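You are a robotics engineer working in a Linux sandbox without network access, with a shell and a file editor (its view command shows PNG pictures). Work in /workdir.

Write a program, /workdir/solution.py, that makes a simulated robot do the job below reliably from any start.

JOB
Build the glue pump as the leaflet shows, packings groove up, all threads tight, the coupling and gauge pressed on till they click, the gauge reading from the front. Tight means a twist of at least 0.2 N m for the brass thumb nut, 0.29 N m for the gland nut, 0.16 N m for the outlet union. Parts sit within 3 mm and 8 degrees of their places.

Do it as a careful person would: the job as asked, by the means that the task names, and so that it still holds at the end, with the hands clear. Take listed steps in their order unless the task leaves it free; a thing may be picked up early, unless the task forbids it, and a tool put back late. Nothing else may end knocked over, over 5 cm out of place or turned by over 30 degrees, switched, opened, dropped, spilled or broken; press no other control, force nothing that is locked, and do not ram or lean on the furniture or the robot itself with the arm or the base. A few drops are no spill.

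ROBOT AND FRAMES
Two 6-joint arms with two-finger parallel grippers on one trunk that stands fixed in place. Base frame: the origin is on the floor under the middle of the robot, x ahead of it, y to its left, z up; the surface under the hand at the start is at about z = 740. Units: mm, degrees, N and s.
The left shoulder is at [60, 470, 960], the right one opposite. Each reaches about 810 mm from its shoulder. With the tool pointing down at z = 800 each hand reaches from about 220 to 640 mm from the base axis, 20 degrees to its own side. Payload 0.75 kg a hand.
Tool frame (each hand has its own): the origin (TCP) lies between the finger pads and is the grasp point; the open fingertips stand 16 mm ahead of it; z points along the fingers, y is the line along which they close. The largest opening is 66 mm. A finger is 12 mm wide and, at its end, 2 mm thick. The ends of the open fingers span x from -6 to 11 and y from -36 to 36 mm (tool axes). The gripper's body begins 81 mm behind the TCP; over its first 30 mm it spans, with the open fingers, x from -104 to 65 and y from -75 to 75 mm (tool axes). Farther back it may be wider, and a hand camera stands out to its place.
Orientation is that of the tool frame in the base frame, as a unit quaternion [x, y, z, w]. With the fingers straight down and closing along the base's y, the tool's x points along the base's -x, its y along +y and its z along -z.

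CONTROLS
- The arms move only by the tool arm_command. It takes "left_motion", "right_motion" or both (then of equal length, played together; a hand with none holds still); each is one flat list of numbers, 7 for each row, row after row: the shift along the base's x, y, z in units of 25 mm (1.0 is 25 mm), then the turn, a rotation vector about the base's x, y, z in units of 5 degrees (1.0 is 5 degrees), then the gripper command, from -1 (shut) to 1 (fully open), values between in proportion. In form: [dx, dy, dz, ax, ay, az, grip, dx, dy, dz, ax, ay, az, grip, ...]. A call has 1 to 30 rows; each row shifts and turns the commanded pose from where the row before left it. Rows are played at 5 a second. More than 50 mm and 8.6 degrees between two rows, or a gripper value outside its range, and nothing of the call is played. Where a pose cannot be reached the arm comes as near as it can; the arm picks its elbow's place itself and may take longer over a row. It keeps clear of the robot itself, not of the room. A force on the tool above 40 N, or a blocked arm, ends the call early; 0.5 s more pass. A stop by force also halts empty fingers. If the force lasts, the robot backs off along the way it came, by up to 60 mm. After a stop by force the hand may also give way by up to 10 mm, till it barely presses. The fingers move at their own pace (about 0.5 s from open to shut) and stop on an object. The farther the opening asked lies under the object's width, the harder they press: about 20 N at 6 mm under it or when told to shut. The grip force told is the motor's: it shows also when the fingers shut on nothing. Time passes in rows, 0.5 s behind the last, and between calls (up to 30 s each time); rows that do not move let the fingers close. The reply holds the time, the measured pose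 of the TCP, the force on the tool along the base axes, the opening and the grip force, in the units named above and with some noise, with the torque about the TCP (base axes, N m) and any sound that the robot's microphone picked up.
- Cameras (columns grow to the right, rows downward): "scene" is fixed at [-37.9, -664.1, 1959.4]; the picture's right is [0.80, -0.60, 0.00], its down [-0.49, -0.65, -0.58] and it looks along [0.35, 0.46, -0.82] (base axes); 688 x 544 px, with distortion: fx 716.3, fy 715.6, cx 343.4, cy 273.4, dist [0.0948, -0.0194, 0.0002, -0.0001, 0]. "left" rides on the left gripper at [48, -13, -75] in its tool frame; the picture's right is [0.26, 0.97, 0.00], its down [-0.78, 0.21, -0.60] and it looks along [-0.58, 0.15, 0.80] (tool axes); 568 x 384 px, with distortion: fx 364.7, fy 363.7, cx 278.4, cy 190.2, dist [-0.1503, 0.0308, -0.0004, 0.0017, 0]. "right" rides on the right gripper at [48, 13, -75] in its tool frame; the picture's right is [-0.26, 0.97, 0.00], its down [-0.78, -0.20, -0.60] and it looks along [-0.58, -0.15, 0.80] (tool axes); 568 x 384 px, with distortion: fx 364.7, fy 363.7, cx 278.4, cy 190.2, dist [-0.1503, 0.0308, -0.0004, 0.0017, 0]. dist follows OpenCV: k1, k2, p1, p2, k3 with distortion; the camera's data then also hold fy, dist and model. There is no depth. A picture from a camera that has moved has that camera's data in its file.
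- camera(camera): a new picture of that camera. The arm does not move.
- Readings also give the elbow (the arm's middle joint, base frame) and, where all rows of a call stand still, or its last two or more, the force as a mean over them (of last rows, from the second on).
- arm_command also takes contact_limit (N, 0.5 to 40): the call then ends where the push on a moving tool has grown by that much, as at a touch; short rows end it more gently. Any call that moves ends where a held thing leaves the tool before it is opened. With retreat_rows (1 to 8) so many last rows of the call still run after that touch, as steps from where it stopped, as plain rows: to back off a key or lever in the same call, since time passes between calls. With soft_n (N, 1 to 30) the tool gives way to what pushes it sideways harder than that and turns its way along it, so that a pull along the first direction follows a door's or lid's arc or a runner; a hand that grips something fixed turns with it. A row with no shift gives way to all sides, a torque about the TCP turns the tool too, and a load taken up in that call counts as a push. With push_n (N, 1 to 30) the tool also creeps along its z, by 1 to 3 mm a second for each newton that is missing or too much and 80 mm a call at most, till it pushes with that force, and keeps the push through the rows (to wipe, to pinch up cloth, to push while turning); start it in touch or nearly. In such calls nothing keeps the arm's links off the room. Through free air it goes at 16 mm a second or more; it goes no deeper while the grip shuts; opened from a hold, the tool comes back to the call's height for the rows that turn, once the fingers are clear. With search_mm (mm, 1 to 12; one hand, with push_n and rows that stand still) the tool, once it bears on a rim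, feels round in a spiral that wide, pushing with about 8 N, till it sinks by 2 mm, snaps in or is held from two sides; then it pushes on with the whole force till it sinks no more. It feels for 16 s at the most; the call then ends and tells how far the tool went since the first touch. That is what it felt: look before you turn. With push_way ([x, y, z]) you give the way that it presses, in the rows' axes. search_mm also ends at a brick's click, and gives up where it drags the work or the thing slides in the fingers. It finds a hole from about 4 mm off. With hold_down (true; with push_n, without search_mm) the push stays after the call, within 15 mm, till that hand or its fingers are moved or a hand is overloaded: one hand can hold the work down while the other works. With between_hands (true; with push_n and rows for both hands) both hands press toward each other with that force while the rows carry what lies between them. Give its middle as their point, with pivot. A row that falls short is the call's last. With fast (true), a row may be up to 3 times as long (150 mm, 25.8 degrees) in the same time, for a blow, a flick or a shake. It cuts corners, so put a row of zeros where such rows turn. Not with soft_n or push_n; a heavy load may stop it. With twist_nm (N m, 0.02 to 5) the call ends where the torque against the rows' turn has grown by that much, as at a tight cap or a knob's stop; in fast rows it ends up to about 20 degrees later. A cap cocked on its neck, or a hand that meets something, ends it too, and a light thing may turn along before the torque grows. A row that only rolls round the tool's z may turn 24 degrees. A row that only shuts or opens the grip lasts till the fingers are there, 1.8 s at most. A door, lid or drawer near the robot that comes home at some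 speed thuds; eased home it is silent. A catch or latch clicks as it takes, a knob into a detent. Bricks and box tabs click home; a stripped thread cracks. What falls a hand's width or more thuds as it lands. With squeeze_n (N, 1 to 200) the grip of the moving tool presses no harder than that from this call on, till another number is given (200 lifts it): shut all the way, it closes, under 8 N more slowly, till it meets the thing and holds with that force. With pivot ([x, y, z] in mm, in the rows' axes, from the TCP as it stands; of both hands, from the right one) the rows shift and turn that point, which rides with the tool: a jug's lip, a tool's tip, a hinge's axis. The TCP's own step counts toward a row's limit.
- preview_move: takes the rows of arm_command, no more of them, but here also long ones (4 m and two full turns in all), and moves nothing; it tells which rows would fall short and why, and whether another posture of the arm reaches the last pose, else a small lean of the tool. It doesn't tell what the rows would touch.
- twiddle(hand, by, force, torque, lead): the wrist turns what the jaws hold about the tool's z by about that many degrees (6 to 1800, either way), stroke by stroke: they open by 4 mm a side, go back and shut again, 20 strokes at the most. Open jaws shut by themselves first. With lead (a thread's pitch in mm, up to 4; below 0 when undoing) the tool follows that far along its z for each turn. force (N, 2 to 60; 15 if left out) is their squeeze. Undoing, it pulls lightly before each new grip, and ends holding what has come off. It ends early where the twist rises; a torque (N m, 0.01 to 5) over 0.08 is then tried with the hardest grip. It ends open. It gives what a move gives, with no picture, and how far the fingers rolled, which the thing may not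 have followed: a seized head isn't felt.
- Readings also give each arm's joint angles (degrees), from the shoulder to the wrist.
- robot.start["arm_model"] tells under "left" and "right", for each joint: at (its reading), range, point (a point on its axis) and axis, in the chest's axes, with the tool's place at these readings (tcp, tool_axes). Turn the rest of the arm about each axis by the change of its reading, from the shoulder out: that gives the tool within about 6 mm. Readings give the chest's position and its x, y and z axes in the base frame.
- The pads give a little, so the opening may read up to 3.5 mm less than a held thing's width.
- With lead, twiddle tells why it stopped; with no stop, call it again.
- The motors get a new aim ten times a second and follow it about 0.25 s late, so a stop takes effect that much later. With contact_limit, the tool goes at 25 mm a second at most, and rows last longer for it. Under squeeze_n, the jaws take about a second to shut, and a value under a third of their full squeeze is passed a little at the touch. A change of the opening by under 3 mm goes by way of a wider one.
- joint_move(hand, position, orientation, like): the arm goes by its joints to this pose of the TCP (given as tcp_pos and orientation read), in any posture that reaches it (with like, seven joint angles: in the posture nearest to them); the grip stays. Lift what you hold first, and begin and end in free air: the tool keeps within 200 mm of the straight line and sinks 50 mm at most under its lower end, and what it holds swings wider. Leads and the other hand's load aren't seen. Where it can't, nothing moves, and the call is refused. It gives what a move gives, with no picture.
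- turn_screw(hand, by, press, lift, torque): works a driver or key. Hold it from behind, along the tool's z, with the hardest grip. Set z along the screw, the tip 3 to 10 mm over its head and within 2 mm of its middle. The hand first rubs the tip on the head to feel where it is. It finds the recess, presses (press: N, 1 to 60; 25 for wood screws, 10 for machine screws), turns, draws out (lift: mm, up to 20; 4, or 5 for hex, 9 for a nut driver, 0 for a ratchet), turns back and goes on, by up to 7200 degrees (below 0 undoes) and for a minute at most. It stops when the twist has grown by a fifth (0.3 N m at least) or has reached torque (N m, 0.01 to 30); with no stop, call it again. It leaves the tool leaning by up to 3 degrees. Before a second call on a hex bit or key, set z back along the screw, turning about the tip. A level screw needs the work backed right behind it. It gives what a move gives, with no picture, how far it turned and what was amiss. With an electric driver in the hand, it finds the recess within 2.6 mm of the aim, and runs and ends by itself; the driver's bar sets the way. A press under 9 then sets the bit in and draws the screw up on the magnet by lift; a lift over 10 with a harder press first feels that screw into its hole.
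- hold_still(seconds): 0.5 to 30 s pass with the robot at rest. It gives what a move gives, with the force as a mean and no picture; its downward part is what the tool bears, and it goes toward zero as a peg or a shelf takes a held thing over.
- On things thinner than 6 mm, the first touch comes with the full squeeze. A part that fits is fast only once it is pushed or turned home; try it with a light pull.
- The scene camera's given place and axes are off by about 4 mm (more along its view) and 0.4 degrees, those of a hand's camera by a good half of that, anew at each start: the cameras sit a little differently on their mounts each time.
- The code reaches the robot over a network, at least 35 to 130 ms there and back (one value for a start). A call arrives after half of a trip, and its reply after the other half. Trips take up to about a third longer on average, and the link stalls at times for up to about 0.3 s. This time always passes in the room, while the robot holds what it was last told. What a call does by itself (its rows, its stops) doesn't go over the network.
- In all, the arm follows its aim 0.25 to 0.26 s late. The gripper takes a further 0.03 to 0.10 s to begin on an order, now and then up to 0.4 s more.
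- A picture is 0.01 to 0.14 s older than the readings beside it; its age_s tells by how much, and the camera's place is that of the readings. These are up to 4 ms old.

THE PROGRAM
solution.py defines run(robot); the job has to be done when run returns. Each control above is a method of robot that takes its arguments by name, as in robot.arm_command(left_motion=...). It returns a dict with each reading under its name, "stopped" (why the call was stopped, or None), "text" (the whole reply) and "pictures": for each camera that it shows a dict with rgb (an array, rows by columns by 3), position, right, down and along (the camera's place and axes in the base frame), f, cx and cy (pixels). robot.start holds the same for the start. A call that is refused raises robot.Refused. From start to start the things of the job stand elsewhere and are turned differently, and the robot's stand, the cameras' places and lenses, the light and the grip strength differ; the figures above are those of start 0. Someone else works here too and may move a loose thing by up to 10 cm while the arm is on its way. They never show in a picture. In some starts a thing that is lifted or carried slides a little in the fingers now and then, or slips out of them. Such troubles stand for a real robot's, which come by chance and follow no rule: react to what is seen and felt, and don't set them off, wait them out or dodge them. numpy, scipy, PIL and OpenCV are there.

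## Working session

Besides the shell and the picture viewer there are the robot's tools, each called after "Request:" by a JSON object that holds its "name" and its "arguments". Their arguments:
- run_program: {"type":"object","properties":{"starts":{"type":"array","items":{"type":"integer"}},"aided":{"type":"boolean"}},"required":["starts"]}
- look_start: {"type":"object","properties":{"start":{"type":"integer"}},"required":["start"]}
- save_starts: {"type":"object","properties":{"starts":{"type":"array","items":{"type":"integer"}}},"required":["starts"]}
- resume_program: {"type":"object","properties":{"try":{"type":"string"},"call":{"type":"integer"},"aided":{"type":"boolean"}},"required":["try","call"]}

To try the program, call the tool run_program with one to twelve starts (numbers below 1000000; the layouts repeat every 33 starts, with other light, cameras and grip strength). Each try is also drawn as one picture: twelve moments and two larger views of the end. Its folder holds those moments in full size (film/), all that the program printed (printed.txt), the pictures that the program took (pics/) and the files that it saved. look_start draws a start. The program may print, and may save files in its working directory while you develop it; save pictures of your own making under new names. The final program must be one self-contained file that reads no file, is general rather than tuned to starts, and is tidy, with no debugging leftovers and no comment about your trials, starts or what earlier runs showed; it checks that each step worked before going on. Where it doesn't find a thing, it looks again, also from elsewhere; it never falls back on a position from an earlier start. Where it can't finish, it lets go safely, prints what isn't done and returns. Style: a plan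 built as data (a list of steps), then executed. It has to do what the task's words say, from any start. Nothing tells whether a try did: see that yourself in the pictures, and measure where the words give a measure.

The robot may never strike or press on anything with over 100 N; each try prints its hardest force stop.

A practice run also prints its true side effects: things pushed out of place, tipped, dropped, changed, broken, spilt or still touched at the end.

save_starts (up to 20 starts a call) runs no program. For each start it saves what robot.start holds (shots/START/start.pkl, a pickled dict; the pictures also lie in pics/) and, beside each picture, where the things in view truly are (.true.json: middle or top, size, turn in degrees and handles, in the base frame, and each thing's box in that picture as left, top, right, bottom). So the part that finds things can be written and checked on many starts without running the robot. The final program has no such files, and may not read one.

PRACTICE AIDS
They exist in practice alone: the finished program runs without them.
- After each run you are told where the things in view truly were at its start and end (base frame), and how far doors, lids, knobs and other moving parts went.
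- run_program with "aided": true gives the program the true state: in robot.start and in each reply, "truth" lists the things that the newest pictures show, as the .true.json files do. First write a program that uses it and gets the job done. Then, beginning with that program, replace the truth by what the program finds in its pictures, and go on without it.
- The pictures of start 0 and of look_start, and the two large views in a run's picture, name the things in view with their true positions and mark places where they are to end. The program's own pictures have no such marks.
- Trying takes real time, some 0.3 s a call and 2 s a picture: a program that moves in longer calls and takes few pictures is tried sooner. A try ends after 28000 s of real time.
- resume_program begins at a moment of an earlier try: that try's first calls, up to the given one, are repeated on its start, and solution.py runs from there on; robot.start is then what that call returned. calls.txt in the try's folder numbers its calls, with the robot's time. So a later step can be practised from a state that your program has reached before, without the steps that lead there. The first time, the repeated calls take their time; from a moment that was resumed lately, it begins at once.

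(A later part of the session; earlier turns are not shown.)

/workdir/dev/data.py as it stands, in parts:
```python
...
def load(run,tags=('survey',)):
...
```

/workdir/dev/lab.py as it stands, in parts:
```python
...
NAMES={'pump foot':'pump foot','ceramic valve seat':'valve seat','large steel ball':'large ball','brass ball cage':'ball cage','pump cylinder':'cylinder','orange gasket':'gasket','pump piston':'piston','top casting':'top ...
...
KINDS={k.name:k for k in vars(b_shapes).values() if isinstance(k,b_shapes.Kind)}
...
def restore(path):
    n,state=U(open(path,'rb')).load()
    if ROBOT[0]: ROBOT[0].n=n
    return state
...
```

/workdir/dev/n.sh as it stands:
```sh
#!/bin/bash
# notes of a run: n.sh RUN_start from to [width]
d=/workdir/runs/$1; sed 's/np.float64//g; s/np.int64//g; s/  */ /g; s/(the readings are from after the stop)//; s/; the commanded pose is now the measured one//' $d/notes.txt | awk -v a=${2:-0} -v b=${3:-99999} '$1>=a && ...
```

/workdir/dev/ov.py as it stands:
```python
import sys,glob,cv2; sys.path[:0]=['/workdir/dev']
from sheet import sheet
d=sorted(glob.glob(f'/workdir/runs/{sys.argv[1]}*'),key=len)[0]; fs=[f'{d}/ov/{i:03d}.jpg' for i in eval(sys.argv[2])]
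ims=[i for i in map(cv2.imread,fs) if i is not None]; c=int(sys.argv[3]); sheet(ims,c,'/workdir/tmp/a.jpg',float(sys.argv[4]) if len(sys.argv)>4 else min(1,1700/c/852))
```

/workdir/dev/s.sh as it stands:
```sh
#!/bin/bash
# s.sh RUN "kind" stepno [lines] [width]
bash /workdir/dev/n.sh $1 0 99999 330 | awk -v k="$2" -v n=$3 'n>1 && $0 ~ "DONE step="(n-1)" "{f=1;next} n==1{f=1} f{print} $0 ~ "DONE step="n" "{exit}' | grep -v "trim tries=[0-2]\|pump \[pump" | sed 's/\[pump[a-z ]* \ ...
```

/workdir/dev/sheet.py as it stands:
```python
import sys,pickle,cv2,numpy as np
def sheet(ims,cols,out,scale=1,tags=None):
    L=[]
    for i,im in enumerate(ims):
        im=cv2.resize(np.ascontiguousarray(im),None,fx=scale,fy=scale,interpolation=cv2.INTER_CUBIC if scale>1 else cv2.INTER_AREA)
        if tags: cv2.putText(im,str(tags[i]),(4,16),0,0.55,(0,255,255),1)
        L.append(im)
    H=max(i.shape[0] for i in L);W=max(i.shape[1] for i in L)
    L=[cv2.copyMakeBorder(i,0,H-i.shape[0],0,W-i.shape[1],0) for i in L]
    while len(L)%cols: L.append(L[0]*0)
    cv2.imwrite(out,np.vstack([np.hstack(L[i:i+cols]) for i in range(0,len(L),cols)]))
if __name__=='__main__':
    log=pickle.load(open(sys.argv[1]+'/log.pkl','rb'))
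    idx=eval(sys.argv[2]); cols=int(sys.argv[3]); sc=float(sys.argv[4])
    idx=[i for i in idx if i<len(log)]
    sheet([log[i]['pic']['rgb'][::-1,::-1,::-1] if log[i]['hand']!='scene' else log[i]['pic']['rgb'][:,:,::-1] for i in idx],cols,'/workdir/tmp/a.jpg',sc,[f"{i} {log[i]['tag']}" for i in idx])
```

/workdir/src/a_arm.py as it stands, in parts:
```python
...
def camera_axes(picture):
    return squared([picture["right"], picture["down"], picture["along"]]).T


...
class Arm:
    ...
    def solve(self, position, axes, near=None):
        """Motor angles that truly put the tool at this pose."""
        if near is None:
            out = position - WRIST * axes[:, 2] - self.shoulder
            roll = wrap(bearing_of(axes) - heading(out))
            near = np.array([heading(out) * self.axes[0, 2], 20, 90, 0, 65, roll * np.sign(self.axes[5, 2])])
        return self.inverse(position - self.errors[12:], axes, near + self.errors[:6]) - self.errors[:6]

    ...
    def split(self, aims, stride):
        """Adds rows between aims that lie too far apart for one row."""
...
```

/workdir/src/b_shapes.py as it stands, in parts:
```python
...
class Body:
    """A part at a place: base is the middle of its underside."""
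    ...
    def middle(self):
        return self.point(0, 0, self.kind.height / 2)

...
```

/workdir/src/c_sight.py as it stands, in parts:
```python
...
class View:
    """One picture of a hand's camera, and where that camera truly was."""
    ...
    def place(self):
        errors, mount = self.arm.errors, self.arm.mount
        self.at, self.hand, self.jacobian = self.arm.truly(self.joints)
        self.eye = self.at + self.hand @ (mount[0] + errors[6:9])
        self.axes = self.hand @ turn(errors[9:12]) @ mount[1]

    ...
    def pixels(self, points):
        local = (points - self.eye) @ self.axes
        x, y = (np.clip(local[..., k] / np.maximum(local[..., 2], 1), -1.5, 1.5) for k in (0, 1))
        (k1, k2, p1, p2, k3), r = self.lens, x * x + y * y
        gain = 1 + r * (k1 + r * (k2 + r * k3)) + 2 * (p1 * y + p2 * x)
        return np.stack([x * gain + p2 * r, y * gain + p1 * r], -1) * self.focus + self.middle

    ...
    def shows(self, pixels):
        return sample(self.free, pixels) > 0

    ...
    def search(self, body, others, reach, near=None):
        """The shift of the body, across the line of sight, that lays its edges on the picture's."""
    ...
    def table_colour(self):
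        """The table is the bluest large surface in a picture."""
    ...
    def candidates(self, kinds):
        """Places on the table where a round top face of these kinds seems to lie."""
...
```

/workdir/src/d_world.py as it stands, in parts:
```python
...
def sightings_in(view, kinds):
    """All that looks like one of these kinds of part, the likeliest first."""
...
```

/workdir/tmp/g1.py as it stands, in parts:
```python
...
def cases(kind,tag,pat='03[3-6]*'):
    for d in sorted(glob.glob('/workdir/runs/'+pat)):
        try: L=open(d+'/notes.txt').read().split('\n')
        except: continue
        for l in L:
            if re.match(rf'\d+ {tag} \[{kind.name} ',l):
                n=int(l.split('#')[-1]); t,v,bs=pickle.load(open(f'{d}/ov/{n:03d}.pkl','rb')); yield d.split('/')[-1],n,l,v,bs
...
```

View /workdir/tmp/a.jpg

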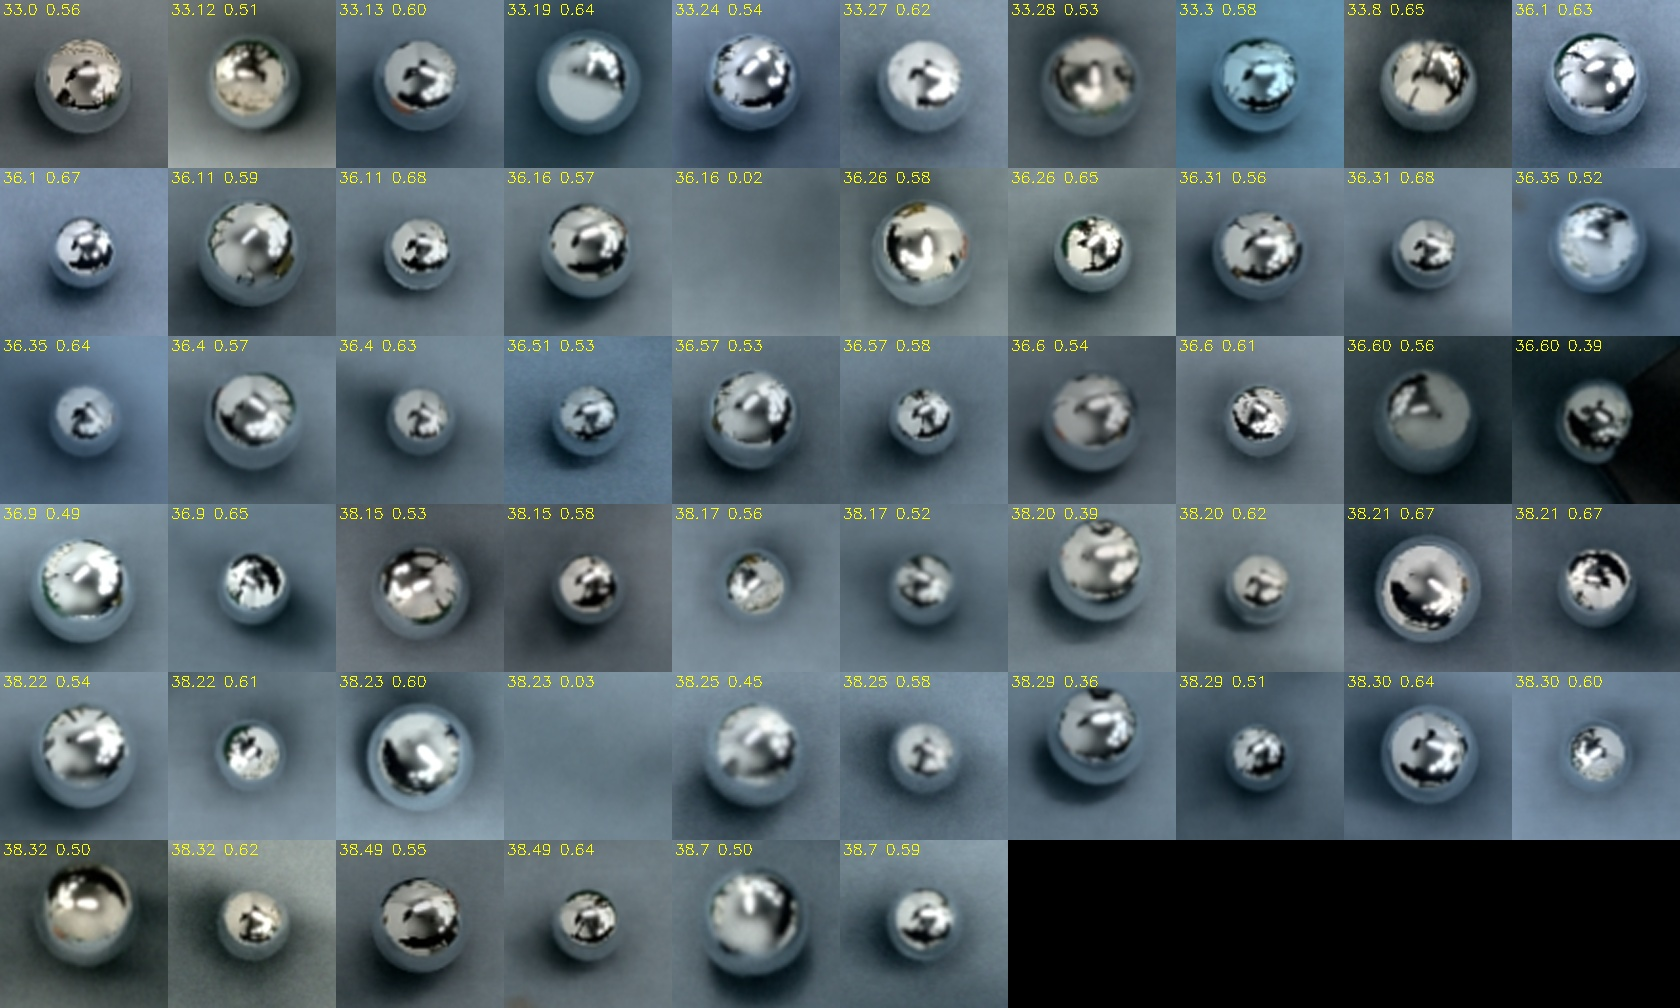

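```bash
cd /workdir; cat > tmp/g2.py <<'E'
from g1 import *
for kind in LARGE_BALL,SMALL_BALL:
  last=None
  for d,n,l,v,bs in cases(kind,'pick','03[368]*'):
    mv=np.array(re.search(r'moved=\[(.*?)\]',l)[1].split(),float); b=Body(kind,bs[0][1]-mv)
    a=v.fit(b,reach=8); fits=[a]+[v.fit(Body(kind,b.base+o),reach=2) for o in np.vstack([4*CIRCLE[::2],[0,0,0]])]+[v.fit(Body(kind,a.base+o),reach=1.5) for o in 4.5*CIRCLE[::2]]
    f=max(fits,key=lambda f:f.support)
    if norm(f.base-a.base)>0.7 or a.support<.5: print(d,n,f'{a.support:.2f} -> {f.support:.2f}',f.base-a.base,f.base[:2],l.split('truth=')[1][:20],np.round([q.support for q in fits],2).tolist())
E
python3 tmp/g2.py; bash dev/s.sh 038_start23 x 17 14 190; bash dev/n.sh 038_start23 1000 1132 | grep -c search; grep -n "heard" runs/038_start23/replies.txt | cut -c1-20,100-250 | head -20
```

```text
033_start12 5 0.52 -> 0.59 [-0.9  0.2  0.0] [551.5 133.1] ball(551,134,9 t0 y- [0.52, 0.58, 0.42, 0.24, 0.24, 0.29, 0.58, 0.59, 0.41, 0.46, 0.42, 0.54, 0.51, 0.35]
033_start12 6 0.47 -> 0.54 [-1.0 -0.8 -0.0] [389.2 328.9] ball(387,329,9 t6 y2 [0.47, 0.47, 0.48, 0.4, 0.53, 0.53, 0.53, 0.47, 0.37, 0.31, 0.38, 0.41, 0.54, 0.48]
033_start24 5 0.54 -> 0.59 [ 1.1 -0.1  0.0] [325.7  28.9] ball(328,27,9 t0 y10 [0.54, 0.59, 0.45, 0.55, 0.54, 0.55, 0.42, 0.54, 0.45, 0.38, 0.47, 0.44, 0.29, 0.42]
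036_start35 6 0.52 -> 0.57 [-1.6 -0.5  0.0] [599.8 308.2] ball(597,304,9 t0 y- [0.52, 0.52, 0.52, 0.5, 0.25, 0.21, 0.43, 0.57, 0.39, 0.46, 0.38, 0.56, 0.52, 0.34]
036_start57 17 0.48 -> 0.48 [-0.0  0.0 -0.0] [276.6 -63.6] ball(278,-65,9 t37 y [0.48, 0.48, 0.48, 0.44, 0.3, 0.39, 0.42, 0.46, 0.37, 0.37, 0.46, 0.38, 0.42, 0.34]
036_start9 6 0.48 -> 0.54 [0.0 0.7 0.0] [332.2   6.3] ball(334,11,9 t0 y95 [0.48, 0.47, 0.54, 0.43, 0.46, 0.47, 0.49, 0.53, 0.45, 0.33, 0.44, 0.5, 0.48, 0.45]
038_start20 6 0.38 -> 0.59 [ 3.1 -2.4 -0.0] [382.8 271.1] ball(376,272,9 t0 y- [0.38, 0.4, 0.35, 0.38, 0.38, 0.58, 0.59, 0.59, 0.4, 0.29, 0.32, 0.25, 0.33, 0.59]
038_start20 37 0.38 -> 0.60 [ 3.2 -2.5 -0.0] [382.9 270.9] ball(376,272,9 t0 y- [0.38, 0.6, 0.4, 0.41, 0.38, 0.6, 0.6, 0.6, 0.41, 0.29, 0.28, 0.27, 0.31, 0.6]
038_start20 68 0.38 -> 0.58 [ 2.9 -2.7 -0.0] [383.1 271.1] ball(376,272,9 t0 y- [0.38, 0.39, 0.36, 0.38, 0.46, 0.57, 0.41, 0.56, 0.41, 0.23, 0.28, 0.35, 0.44, 0.58]
038_start20 99 0.49 -> 0.59 [-0.4  0.2  0.0] [382.7 271.3] ball(376,272,9 t0 y- [0.49, 0.49, 0.39, 0.39, 0.39, 0.32, 0.59, 0.4, 0.35, 0.26, 0.39, 0.39, 0.26, 0.47]
038_start25 6 0.45 -> 0.46 [-0.0 -0.0 -0.0] [280.7 155.1] ball(280,157,9 t0 y1 [0.45, 0.46, 0.35, 0.36, 0.45, 0.44, 0.45, 0.45, 0.38, 0.29, 0.37, 0.45, 0.24, 0.35]
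038_start29 6 0.35 -> 0.58 [ 4.3 -2.5 -0.0] [406.2 278.6] ball(405,280,9 t0 y1 [0.35, 0.58, 0.35, 0.37, 0.35, 0.38, 0.58, 0.35, 0.58, 0.29, 0.28, 0.36, 0.38, 0.58]
038_start29 37 0.37 -> 0.57 [ 4.4 -2.3 -0.0] [406.1 278.5] ball(405,280,9 t0 y1 [0.37, 0.56, 0.36, 0.35, 0.36, 0.42, 0.56, 0.35, 0.57, 0.29, 0.28, 0.24, 0.33, 0.57]
038_start29 70 0.40 -> 0.46 [-0.0 -1.3 -0.0] [410.5 -54.9]  #70 [0.4, 0.4, 0.23, 0.23, 0.4, 0.41, 0.41, 0.4, 0.36, 0.28, 0.4, 0.41, 0.4, 0.46]
038_start29 74 0.45 -> 0.48 [2.1 0.4 0.0] [411.3 -50.8]  #74 [0.45, 0.48, 0.29, 0.26, 0.27, 0.47, 0.44, 0.45, 0.48, 0.47, 0.36, 0.35, 0.34, 0.43]
038_start29 76 0.52 -> 0.52 [ 0.7 -2.0  0.0] [410.5 -51.3]  #76 [0.52, 0.52, 0.51, 0.51, 0.45, 0.47, 0.48, 0.51, 0.43, 0.35, 0.36, 0.46, 0.48, 0.52]
038_start29 78 0.55 -> 0.55 [-1.0 -0.6 -0.0] [407.5 -49.6]  #78 [0.55, 0.38, 0.41, 0.55, 0.55, 0.54, 0.51, 0.55, 0.46, 0.4, 0.48, 0.53, 0.54, 0.5]
038_start49 8 0.49 -> 0.51 [ 0.2 -0.2  0.0] [289.0  -6.6] ball(290,-8,9 t3 y44 [0.49, 0.27, 0.49, 0.49, 0.45, 0.46, 0.23, 0.51, 0.35, 0.34, 0.3, 0.46, 0.37, 0.34]
038_start7 6 0.48 -> 0.50 [-0.0  0.0 -0.0] [278.3 231.6] ball(273,237,9 t0 y9 [0.48, 0.43, 0.49, 0.27, 0.24, 0.5, 0.43, 0.48, 0.32, 0.38, 0.26, 0.29, 0.4, 0.44]
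036_start16 79 0.02 -> 0.02 [0.0 0.0 0.0] [589.0 127.7]  #79 [0.02, 0.02, 0.02, 0.02, 0.02, 0.02, 0.02, 0.01, 0.02, 0.01, 0.01, 0.01, 0.01, 0.01]
036_start16 86 0.27 -> 0.27 [-0.0 -0.1  0.0] [492.6  10.1]  #86 [0.27, 0.24, 0.27, 0.21, 0.2, 0.18, 0.24, 0.2, 0.23, 0.23, 0.21, 0.2, 0.25, 0.25]
036_start16 90 0.25 -> 0.25 [ 0.2 -0.1 -0.0] [647.5 145.2]  #90 [0.25, 0.18, 0.17, 0.21, 0.19, 0.18, 0.2, 0.2, 0.19, 0.19, 0.22, 0.24, 0.24, 0.25]
036_start31 105 0.46 -> 0.56 [-1.1 -0.3 -0.0] [309.0  30.3] ball(305,30,7 t3 y-9 [0.46, 0.47, 0.43, 0.46, 0.56, 0.35, 0.47, 0.46, 0.32, 0.34, 0.4, 0.42, 0.36, 0.47]
036_start6 62 0.45 -> 0.46 [-0.0  0.0  0.0] [289.2 -11.3] ball(294,-10,7 t3 y- [0.45, 0.21, 0.27, 0.46, 0.46, 0.45, 0.45, 0.45, 0.28, 0.38, 0.46, 0.41, 0.38, 0.33]
036_start60 111 0.39 -> 0.52 [-0.0  0.5 -0.0] [216.5 373.0] ball(226,368,15 t0 y [0.39, 0.51, 0.52, 0.5, 0.41, 0.41, 0.36, 0.51, 0.43, 0.35, 0.43, 0.46, 0.46, 0.44]
036_start60 119 0.17 -> 0.17 [0.0 0.0 0.0] [660.4 224.4]  #119 [0.17, 0.04, 0.05, 0.04, 0.04, 0.04, 0.04, 0.04, 0.13, 0.17, 0.16, 0.16, 0.17, 0.16]
038_start23 114 0.03 -> 0.03 [ 0.1 -6.0 -0.0] [241.0 355.3]  #114 [0.03, 0.02, 0.01, 0.03, 0.02, 0.03, 0.03, 0.02, 0.02, 0.02, 0.01, 0.02, 0.02, 0.02]
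1013 plan kind=small ball arm=left lean=-12 cost=148.48 relay=None
1015 pick s0.03 v1.00 moved=[-1.9 2.8 0.0] yaw=-0.00 tilt=0.00 truth= #114
1017 search ev=[] #115
1019 search s0.19 v1.00 [small ball [390.8 170.3 740.0] s0.14 v1.00] ev=[-3, -5] #116
1021 search s0.22 v1.00 ev=[-2] #117
1024 search s0.17 v1.00 ev=[-4] #118
1026 search ev=[] #119
1028 search s0.17 v1.00 ev=[-4] #120
1030 search s0.22 v1.00 [small ball [748.5 207.6 740.0] s0.34 v1.00] [small ball [364.2 54.9 760.0] s0.17 v0.93] [small ball [405.5 -93.3 740.0] s0.25 v1.00] ev=[-2, 1, -4, -1] #121
1032 search s0.13 v1.00 ev=[-5] #122
1034 search s0.21 v1.00 ev=[-3] #123
1036 search ev=[] #124
1038 search ev=[] #125
1041 search s0.21 v1.00 [small ball [675.5 635.3 740.0] s0.20 v1.00] [small ball [564.3 379.9 740.0] s0.13 v1.00] ev=[-3, -3, -5] #126
50
1008:1008 arm_comman heard: snap
```

```bash
cd /workdir; ls runs/038_start23 runs/038_start23/film | head -50; ls runs/038_start23/pics | head -30 | tr '\n' ' '; bash dev/n.sh 038_start23 45 400 170 | grep "plan\|pick\|TROUBLE\|search\|turn \|DONE"; python3 dev/ov.py 038_start23 "[114,115,116,117,118,119]" 3
```

```text
runs/038_start23:
calls.txt
cp_1.pkl
cp_10.pkl
cp_11.pkl
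cp_12.pkl
cp_13.pkl
cp_14.pkl
cp_15.pkl
cp_16.pkl
cp_17.pkl
cp_2.pkl
cp_3.pkl
cp_4.pkl
cp_5.pkl
cp_6.pkl
cp_7.pkl
cp_8.pkl
cp_9.pkl
film
film.png
follow.txt
notes.txt
ov
pics
printed.txt
replies.txt
solution.py

runs/038_start23/film:
00_0s.png
01_84s.png
02_150s.png
03_292s.png
04_570s.png
05_790s.png
06_1080s.png
07_1329s.png
08_1818s.png
09_2487s.png
10_2759s.png
11_3159s.png
000_left.json 000_left.png 000_right.json 000_right.png 000_scene.json 000_scene.png 006_left.json 006_left.png 008_left.json 008_left.png 011_left.json 011_left.png 013_left.json 013_left.png 016_left.json 016_left.png 018_left.json 018_left.png 021_left.json 021_left.png 024_left.json 024_left.png 026_left.json 026_left.png 029_left.json 029_left.png 033_right.json 033_right.png 035_right.json 035_right.png 45 plan kind=valve seat arm=left lean=8 cost=82.13 relay=None
48 pick [valve seat [234.1 341.5 740.0] s0.76 v0.94] moved=[-0.8 0.7 -0.0] yaw=0.00 tilt=0.00 truth=seat(241,339,8 t0 y-85) #1
69 DONE step=1 clock=135.00
69 plan kind=large ball arm=left lean=-12 cost=19.61 relay=None
72 pick [large ball [227.0 405.1 740.0] s0.60 v1.00] moved=[ 0.5 0.7 -0.0] yaw=0.00 tilt=0.00 truth=ball(234,402,9 t0 y-85) #6
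97 DONE step=2 clock=187.40
97 plan kind=ball cage arm=left lean=8 cost=13.66 relay=None
100 pick [ball cage [245.1 137.5 740.0] s0.71 v1.00] moved=[-0.4 0.4 0.0] yaw=0.00 tilt=0.00 truth=cage(249,134,17 t0 y3) #10
136 DONE step=3 clock=253.50
136 plan kind=cylinder arm=left lean=8 cost=2.75 relay=None
139 pick [cylinder [437.0 203.2 740.0] s0.56 v1.00] moved=[ 0.4 0.5 -0.0] yaw=-0.00 tilt=0.00 truth=cylinder(441,198,38 t0 y79) #15
159 DONE step=4 clock=288.10
159 plan kind=gasket arm=left lean=0 cost=1.39 relay=None
161 pick [gasket [398.4 335.5 740.0] s0.65 v1.00] moved=[-0.1 0.8 -0.0] yaw=-0.00 tilt=0.00 truth=gasket(405,331,4 t0 y173) #20
188 DONE step=5 clock=339.40
188 plan kind=piston arm=left lean=8 cost=5.27 relay=None
190 pick [piston [305.3 392.5 740.0] s0.64 v1.00] moved=[-0.2 0.8 0.0] yaw=0.00 tilt=0.00 truth=piston(312,389,50 t0 y123) #27
197 TROUBLE why=the left fingers are shut on nothing
201 search [piston [309.0 392.1 740.0] s0.73 v1.00] [piston [533.7 378.2 761.3] s0.33 v0.76] [piston [309.0 392.2 740.0] s0.72 v1.00] ev=[55, 2, 53] #28
201 plan kind=piston arm=left lean=-12 cost=10.04 relay=None
203 pick [piston [308.8 392.2 740.0] s0.71 v1.00] moved=[-0.2 0.2 -0.0] yaw=-0.00 tilt=0.28 truth=piston(316,389,50 t0 y117) #29
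233 DONE step=6 clock=421.50
233 plan kind=top casting arm=left lean=8 cost=7.26 relay=None
236 pick [top casting [568.2 400.7 740.0] s0.63 v1.00] moved=[-0.1 0.5 -0.0] yaw=-139.07 tilt=0.00 truth=casting(584,383,21 t0 y-140) #34
276 TROUBLE why=it did not go right down
304 TROUBLE why=it did not go on
317 plan kind=top casting arm=left lean=-12 cost=11.46 relay=None
320 pick [top casting [565.2 411.9 740.0] s0.60 v0.99] moved=[-4.8 1.9 -0.0] yaw=-144.75 tilt=0.00 truth=casting(581,394,21 t0 y-145) #40
360 TROUBLE why=it did not go right down
386 TROUBLE why=it did not go right down
395 plan kind=top casting arm=left lean=15 cost=19.97 relay=None
398 pick [top casting [512.0 408.0 740.0] s0.56 v1.00] moved=[ 2.0 -2.0 -0.0] yaw=-246.17 tilt=0.00 truth=casting(505,396,21 t0 y113) #46
```

View /workdir/tmp/a.jpg

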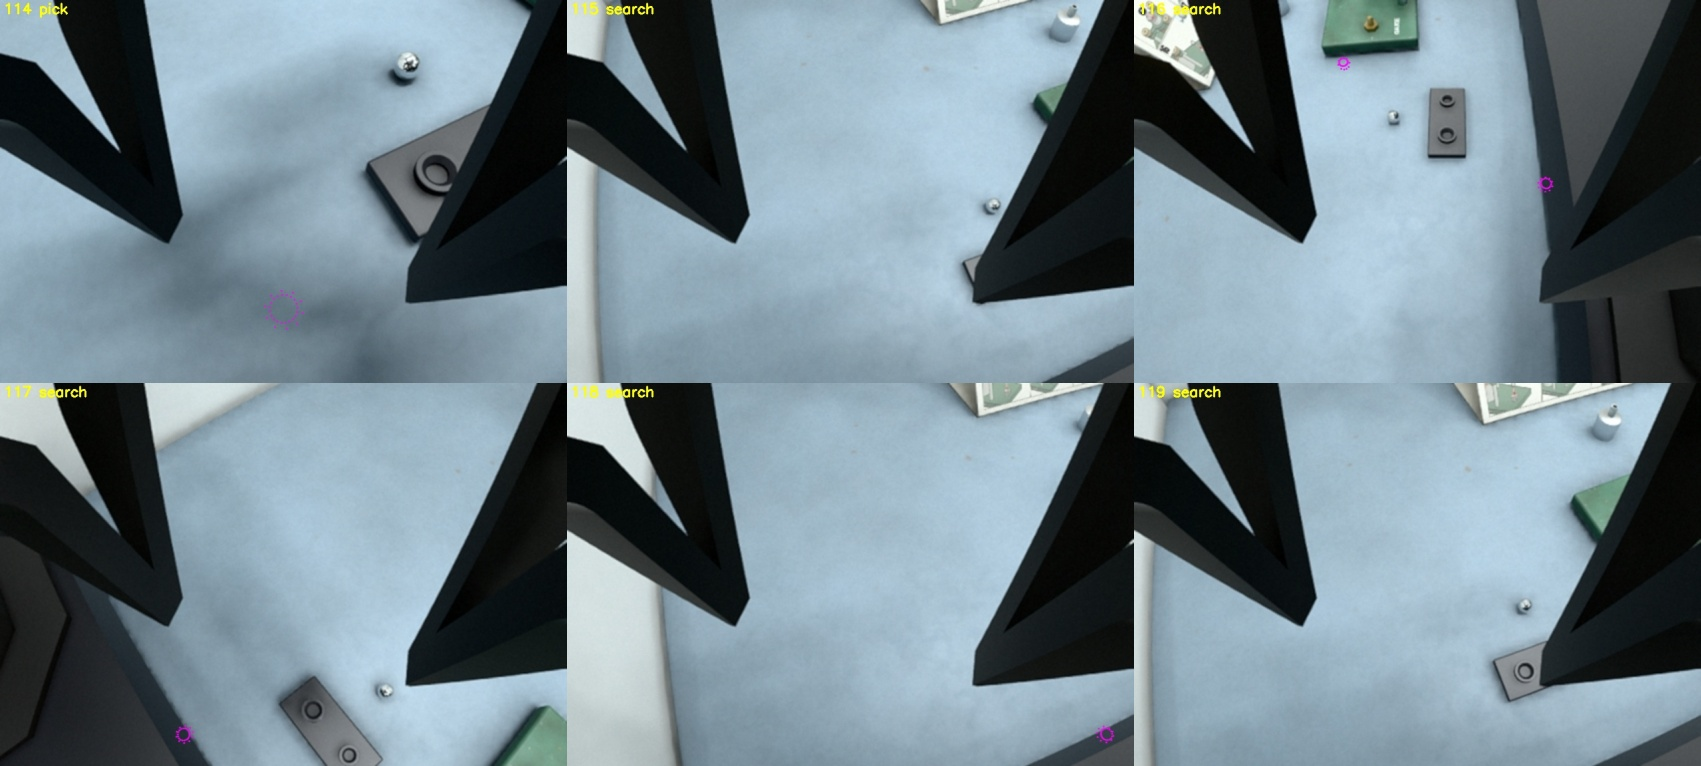

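```bash
cd /workdir; cat > tmp/g3.py <<'E'
from g1 import *
for n in 114,115,116,117,119:
    t,v,bs=pickle.load(open(f'runs/038_start23/ov/{n:03d}.pkl','rb'))
    near=lambda b:norm(b.base[:2]-[322,254])<20
    print(n,[(b.kind.name,round(s,2),b.base[:2],round(v.fit(b,reach=2,doubt=(5,5,4,1,1,1)).support,2)) for s,b in v.candidates([*LOOSE,FOOT]) if near(b)],[(s.kind.name,round(s.merit,2)) for s in sightings_in(v,[*LOOSE,FOOT]) if norm(s.place()[:2]-[322,254])<20],v.fit(Body(SMALL_BALL,[322,254,740]),reach=10).support, v.table_colour())
E
python3 tmp/g3.py; ls dev; cat dev/v1.py | head -60
```

```text
114 [('large ball', np.float64(0.32), array([318.6, 256.7]), np.float64(0.34)), ('small ball', np.float64(0.27), array([321.6, 251.8]), np.float64(0.65))] [('small ball', np.float64(0.18)), ('large ball', np.float64(0.11))] 0.6399325840112933 [137.0 161.0 175.0]
115 [] [] 0.6953318457529459 [161.0 187.0 202.0]
116 [] [] 0.6605228917110472 [165.0 190.0 206.0]
117 [] [] 0.6376512670155237 [158.0 183.0 199.0]
119 [] [] 0.6329018918757847 [161.0 186.0 202.0]
__pycache__
build.py
data.py
ed.py
ex.py
geo.py
kin.py
lab.py
m0.py
mock.py
n.sh
ov.py
pic.py
pics.py
rec.py
s.sh
sheet.py
stub.py
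v0.py
v1.py
x.py
from v0 import *
class Shape:
    """segs: cx,cy,r0,z0,r1,z1 ; rings: cx,cy,r,z,nr,nz ; walls: cx,cy,r,z0,z1 ; lines: p,q ; balls: c,r"""
    def __init__(s):
        s.segs=np.zeros((0,6)); s.rings=np.zeros((0,6)); s.walls=np.zeros((0,5)); s.lines=np.zeros((0,6)); s.balls=np.zeros((0,4))
    def lathe(s,prof,at=(0,0,0),skip=()):
        p=np.array(prof,float)+[0,at[2]]; c=np.tile(at[:2],(len(p),1))
        d=np.diff(p,axis=0); n=np.c_[-d[:,1],d[:,0]]/np.linalg.norm(d,axis=1)[:,None]
        m=np.vstack([n[:1],n[:-1]+n[1:],n[-1:]]); m/=np.linalg.norm(m,axis=1)[:,None]
        s.segs=np.vstack([s.segs,np.c_[c[1:],p[:-1],p[1:]]])
        keep=[i for i in range(len(p)) if p[i,0]>0 and i not in skip and i-len(p) not in skip]
        s.rings=np.vstack([s.rings,np.c_[c,p,m][keep]])
        w=(d[:,1]<-2.5)&(np.abs(d[:,0])<0.01)
        s.walls=np.vstack([s.walls,np.c_[c[1:],p[1:,0],p[1:,1],p[:-1,1]][w]])
        return s
    def ball(s,r,at=(0,0,0)):
        a=np.linspace(0,np.pi,9); s.lathe(np.c_[r*np.sin(a),r+r*np.cos(a)]*[.98,1],at,range(9))
        s.balls=np.vstack([s.balls,[at[0],at[1],at[2]+r,r]]); return s
    def poly(s,pts):
        p=np.array(pts,float); s.lines=np.vstack([s.lines,np.c_[p[:-1],p[1:]]]); return s
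    def cast(s,P,D):
        g=s.segs; x=P[:,:1]-g[:,0]; y=P[:,1:2]-g[:,1]; z=P[:,2:]; dx,dy,dz=D[:,:1],D[:,1:2],D[:,2:]
        h=g[:,5]-g[:,3]; flat=np.abs(h)<1e-6; k=(g[:,4]-g[:,2])/np.where(flat,1,h)
        a=g[:,2]+k*(z-g[:,3]); b=k*dz
        A=dx*dx+dy*dy-b*b; B=x*dx+y*dy-a*b; C=x*x+y*y-a*a; disc=B*B-A*C
        root=np.sqrt(np.maximum(disc,0)); A=np.where(np.abs(A)<1e-9,1e-9,A)
        best=np.full(x.shape,np.inf)
        for t in ((-B-root)/A,(-B+root)/A):
            zz=z+t*dz; ok=(disc>0)&~flat&(t>0)&((zz-g[:,3])*(zz-g[:,5])<=0)
            best=np.minimum(best,np.where(ok,t,np.inf))
        t=(g[:,3]-z)/np.where(np.abs(dz)<1e-9,1e-9,dz); r=np.hypot(x+t*dx,y+t*dy)
        best=np.minimum(best,np.where(flat&(t>0)&((r-g[:,2])*(r-g[:,4])<=0),t,np.inf))
        return best.min(1),best.argmin(1)
    def outline(s,eye,step):
        P=[];T=[];N=[];I=[]
        for i,(cx,cy,r,z,nr,nz) in enumerate(s.rings):
            n=max(8,int(2*np.pi*r/step)); a=(np.arange(n)+.5)*2*np.pi/n; c,sn,o=np.cos(a),np.sin(a),np.ones(n)
            P.append(np.c_[cx+r*c,cy+r*sn,z*o]);T.append(np.c_[-sn,c,0*o]);N.append(np.c_[nr*c,nr*sn,nz*o]);I.append(o*i)
        L=[(l[:3],l[3:],np.array([0,0,1.]),1000+i) for i,l in enumerate(s.lines)]
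        for i,(cx,cy,r,z0,z1) in enumerate(s.walls):
            d=np.hypot(eye[0]-cx,eye[1]-cy)
            if d<r*1.3: continue
            for sg in (-1,1):
                a=np.arctan2(eye[1]-cy,eye[0]-cx)+sg*np.arccos(r/d); n=np.array([np.cos(a),np.sin(a),0])
                L.append((np.array([cx,cy,z0])+r*n,np.array([cx,cy,z1])+r*n,n,2000+i))
        for p,q,nn,i in L:
            l=np.linalg.norm(q-p); n=max(1,int(l/step/1.5)); t=(np.arange(n)+.5)[:,None]/n
            P.append(p+t*(q-p));T.append(np.tile((q-p)/l,(n,1)));N.append(np.tile(nn,(n,1)));I.append(np.full(n,i))
        for i,b in enumerate(s.balls):
            w=eye-b[:3]; d=np.linalg.norm(w); w/=d; u=np.cross(w,[.6,.8,0]); u/=np.linalg.norm(u); v=np.cross(w,u); r=b[3]
            n=max(12,int(2*np.pi*r/step)); a=np.arange(n)[:,None]*2*np.pi/n; e=np.cos(a)*u+np.sin(a)*v; nn=e*np.sqrt(1-r*r/d/d)+w*r/d
            P.append(b[:3]+r*nn);T.append(np.cross(w,e));N.append(nn);I.append(np.full(n,3000+i))
        P,T,N,I=map(np.concatenate,(P,T,N,I))
        D=eye-P; D/=np.linalg.norm(D,axis=1)[:,None]
        ok=np.isinf(s.cast(P+0.12*N,D)[0])
        return P[ok],T[ok],I[ok].astype(int),N[ok]
def field(v,blur):
    key=('f',blur)
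    if key not in v.__dict__:
        gx=cv2.Sobel(v.img,-1,1,0,scale=1/8); gy=cv2.Sobel(v.img,-1,0,1,scale=1/8)
```

```bash
cd /workdir; cat runs/038_start23/pics/008_left.json; cat > tmp/sv.py <<'E'
from g1 import *
import json,os
KIND={n:lab.KINDS[k] for n,k in lab.NAMES.items()}
def things(s):
    T={}
    for f in glob.glob(f'/workdir/shots/{s%33}/pics/*.true.json'):
        d=json.load(open(f))
        for t in (d if isinstance(d,list) else d['things']): T[t['name'],round(t['centre'][0]/4),round(t['centre'][1]/4)]=t
    return list(T.values())
def surveys(pat='03[368]*'):
    for d in sorted(glob.glob('/workdir/runs/'+pat)):
        if not os.path.exists(d+'/cp_1.pkl'): continue
        job=lab.restore(d+'/cp_1.pkl'); arms={a.name:a for a in job.arms}; views=[]
        for f in sorted(glob.glob(d+'/pics/0[0-4]?_*.png')):
            n,h=os.path.basename(f)[:-4].split('_')
            if 0<int(n)<=45 and len(views)<20:
                p=json.load(open(f[:-4]+'.json')); p={k:np.array(v) if isinstance(v,list) else v for k,v in p.items()}; p['rgb']=cv2.imread(f)[:,:,::-1].copy()
                a=arms[h]; a.opening=66.; hand=camera_axes(p)@a.mount[1].T; a.joints=a.solve(p['position']-hand@a.mount[0],hand); views.append(View(a,p))
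        yield d.split('/')[-1],int(d.split('start')[1]),job,views
E
cat > tmp/g4.py <<'E'
from sv import *
data=[]
for d,s,job,views in surveys():
    T=things(s); balls={}
    for k in LARGE_BALL,SMALL_BALL:
        t=[t for t in T if KIND.get(t['name']) is k]
        if t:
            b=Body(k,[*t[0]['centre'][:2],740]); fs=[v.fit(b,reach=14) for v in views[:10] if v.shows(v.pixels(b.middle()[None]))[0] and norm(v.eye-b.base)<450]
            fs=[f for f in fs if f.support>.45]
            if fs: balls[k.name]=np.median([f.base for f in fs],0)
    for v in views: v.arm.robot=None; v.arm.heard=[]
    data.append((d,balls,views[:10]+views[10::3],[(t['name'],t['centre']) for t in T])); print(d,balls,flush=True)
pickle.dump(data,open('tmp/balls.pkl','wb'))
E
python3 tmp/g4.py 2>&1 | cut -c1-150; ls -la tmp/balls.pkl
```

```text
{"position": [420.6, 227.2, 1094.9], "right": [0.9908, -0.1045, 0.0863], "down": [-0.1258, -0.9462, 0.2983], "along": [0.0504, -0.3064, -0.9506], "f": 364.7, "cx": 278.4, "cy": 190.2, "fy": 363.7, "dist": [-0.1503, 0.0308, -0.0004, 0.0017, 0], "model": "radial", "age_s": 0.023}033_start0 {'large ball': array([550.5, 155.6, 740.0]), 'small ball': array([428.7, 272.6, 740.0])}
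033_start12 {'small ball': array([258.1, 318.9, 740.0])}
033_start13 {'large ball': array([324.3, 476.4, 740.0]), 'small ball': array([347.3, 384.7, 740.0])}
033_start19 {'large ball': array([406.4, 659.5, 740.0]), 'small ball': array([481.5, 177.1, 740.0])}
033_start24 {'large ball': array([324.6,  28.5, 740.0]), 'small ball': array([358.0, 175.8, 740.0])}
033_start27 {'large ball': array([330.8, 585.3, 740.0]), 'small ball': array([215.9, 374.6, 740.0])}
033_start28 {'large ball': array([433.0, 210.7, 740.0]), 'small ball': array([532.4, 385.5, 740.0])}
033_start3 {'large ball': array([391.9, 299.4, 740.0])}
033_start8 {'large ball': array([425.8, 433.7, 740.0])}
036_start1 {'large ball': array([340.7,  30.6, 740.0]), 'small ball': array([284.4, 303.8, 740.0])}
036_start11 {'large ball': array([339.6,  29.9, 740.0]), 'small ball': array([341.3, 388.3, 740.0])}
036_start16 {'large ball': array([295.7, 245.8, 740.0]), 'small ball': array([390.5,  65.2, 740.0])}
036_start26 {'large ball': array([355.2, 405.2, 740.0]), 'small ball': array([356.7, 158.3, 740.0])}
036_start31 {'large ball': array([383.3, 337.4, 740.0]), 'small ball': array([374.9, 431.6, 740.0])}
036_start35 {'large ball': array([598.6, 307.3, 740.0]), 'small ball': array([366.2, 615.0, 740.0])}
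036_start4 {'large ball': array([331.1, 268.7, 740.0]), 'small ball': array([428.2, 543.3, 740.0])}
036_start51 {'large ball': array([335.8, 492.2, 740.0]), 'small ball': array([377.6, 275.9, 740.0])}
036_start57 {'large ball': array([324.0,  28.3, 740.0]), 'small ball': array([358.1, 176.2, 740.0])}
036_start6 {'small ball': array([336.1, -81.4, 740.0])}
036_start60 {'large ball': array([330.2, 585.6, 740.0]), 'small ball': array([215.6, 375.2, 740.0])}
036_start9 {'large ball': array([331.2,   4.8, 740.0]), 'small ball': array([235.7, 197.4, 740.0])}
038_start15 {'large ball': array([326.0, -23.6, 740.0]), 'small ball': array([248.5, 257.4, 740.0])}
038_start17 {'large ball': array([629.3, 189.1, 740.0]), 'small ball': array([359.9,  32.2, 740.0])}
038_start20 {'large ball': array([381.1, 271.5, 740.0]), 'small ball': array([336.3, 471.7, 740.0])}
038_start21 {'large ball': array([235.7, 479.7, 740.0]), 'small ball': array([236.7, 279.8, 740.0])}
038_start22 {'large ball': array([298.5, 171.1, 740.0]), 'small ball': array([532.9, 197.6, 740.0])}
038_start23 {'large ball': array([226.7, 404.1, 740.0]), 'small ball': array([320.5, 253.1, 740.0])}
038_start25 {'small ball': array([407.4, 482.2, 740.0])}
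038_start29 {'large ball': array([402.4, 281.2, 740.0]), 'small ball': array([258.5, 209.5, 740.0])}
038_start30 {'large ball': array([315.4, 429.6, 740.0]), 'small ball': array([569.3, 280.4, 740.0])}
038_start32 {'small ball': array([423.3, 525.3, 740.0])}
038_start49 {'large ball': array([294.9, 246.2, 740.0]), 'small ball': array([389.4,  65.6, 740.0])}
038_start7 {'small ball': array([254.2, 325.2, 740.0])}
-rw-r--r-- 1 agent agent 346378961 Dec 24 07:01 tmp/balls.pkl
```

```bash
cd /workdir; cat > tmp/g5.py <<'E'
from sv import *
data=pickle.load(open('tmp/balls.pkl','rb')); tiles=[]; rows=[]
for d,balls,views,T in data:
    out=[]
    for name,b in balls.items():
        k=lab.KINDS[name]; ms=[]
        for v in views[:10]:
            c=v.pixels((b+k.ball*UP)[None]+k.ball*1.2*CIRCLE)
            if v.shows(c).all():
                cand=[(s,g) for s,g in v.candidates([k]) if norm(g.base-b)<7]; f=v.fit(Body(k,b),reach=2,doubt=(5,5,4,1,1,1))
                ms.append(f'{cand[0][0] if cand else 0:.2f}*{f.support:.2f}')
                if not cand and len(tiles)<120:
                    im=cv2.getRectSubPix(v.rgb,(50,50),tuple(map(float,c.mean(0)))); im=cv2.resize(im[::-1,::-1,::-1].copy(),(110,110),interpolation=cv2.INTER_CUBIC); cv2.putText(im,f'{d[1:3]}.{d[9:]}{name[0]} {f.support:.2f}',(2,12),0,.4,(0,255,255),1); tiles.append(im)
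        out.append(name[0]+' '+' '.join(ms))
    print(d,' | '.join(out),flush=True)
sheet(tiles,15,'tmp/a.jpg')
E
python3 tmp/g5.py
```

```text
033_start0 l 0.46*0.58 0.38*0.62 | s 0.36*0.51 0.39*0.62 0.40*0.61
033_start12 s 0.37*0.52 0.31*0.57
033_start13 l 0.58*0.51 0.63*0.59 | s 0.36*0.61 0.45*0.51 0.54*0.52 0.50*0.64
033_start19 l 0.64*0.65 0.64*0.67 | s 0.51*0.62 0.38*0.49 0.40*0.62
033_start24 l 0.00*0.64 0.00*0.69 0.34*0.61 | s 0.60*0.43 0.00*0.61 0.00*0.58
033_start27 l 0.74*0.70 0.73*0.66 | s 0.47*0.63
033_start28 l 0.34*0.47 0.30*0.55 0.00*0.62 | s 0.42*0.54 0.41*0.62 0.46*0.49 0.39*0.52
033_start3 l 0.50*0.62 0.41*0.63
033_start8 l 0.56*0.56 0.57*0.68 0.57*0.58 0.58*0.64
036_start1 l 0.29*0.75 0.00*0.78 0.27*0.73 | s 0.00*0.64 0.23*0.64 0.23*0.73
036_start11 l 0.37*0.77 0.34*0.63 0.42*0.72 | s 0.44*0.62 0.44*0.55 0.53*0.54 0.47*0.69
036_start16 l 0.41*0.61 0.45*0.60 | s 0.26*0.68 0.00*0.69 0.00*0.61
036_start26 l 0.38*0.66 0.35*0.56 0.42*0.56 0.41*0.60 | s 0.45*0.61 0.00*0.66 0.00*0.58
036_start31 l 0.47*0.57 0.46*0.60 0.38*0.66 | s 0.34*0.62 0.40*0.53 0.45*0.50 0.46*0.62 0.43*0.53
036_start35 l 0.45*0.55 0.41*0.47 0.35*0.63 | s 0.51*0.56 0.49*0.47 0.59*0.60
036_start4 l 0.51*0.58 0.44*0.61 | s 0.53*0.56 0.55*0.64 0.67*0.56
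036_start51 l 0.57*0.52 0.61*0.52 0.59*0.48 | s 0.45*0.53 0.27*0.43 0.00*0.50
036_start57 l 0.42*0.69 0.35*0.66 | s 0.55*0.60 0.00*0.52 0.00*0.55
036_start6 s 0.00*0.47 0.00*0.49 0.00*0.48
036_start60 l 0.68*0.62 0.64*0.65 | s 0.46*0.61
036_start9 l 0.37*0.67 0.38*0.71 | s 0.44*0.58 0.43*0.55 0.25*0.67
038_start15 l 0.30*0.66 0.31*0.72 0.24*0.71 | s 0.37*0.59
038_start17 l 0.42*0.59 0.38*0.49 0.31*0.54 0.00*0.64 0.39*0.61 | s 0.29*0.68 0.00*0.61 0.32*0.60
038_start20 l 0.47*0.44 0.38*0.55 0.33*0.58 | s 0.61*0.52 0.66*0.48 0.61*0.64
038_start21 l 0.65*0.64 0.63*0.76 0.65*0.71 | s 0.48*0.68 0.46*0.54
038_start22 l 0.46*0.55 0.42*0.59 | s 0.50*0.51 0.48*0.59 0.35*0.58
038_start23 l 0.44*0.46 0.46*0.58 | s 0.00*0.52 0.00*0.50
038_start25 s 0.54*0.52 0.51*0.50 0.52*0.52 0.57*0.52
038_start29 l 0.36*0.53 0.32*0.56 | s 0.36*0.44 0.43*0.42 0.00*0.67
038_start30 l 0.49*0.47 0.61*0.54 0.50*0.60 | s 0.45*0.54 0.45*0.61 0.36*0.62
038_start32 s 0.41*0.46 0.46*0.52 0.48*0.52
038_start49 l 0.44*0.61 0.44*0.58 0.42*0.61 | s 0.27*0.63 0.00*0.60 0.24*0.55
038_start7 s 0.40*0.59 0.45*0.53 0.49*0.65
```

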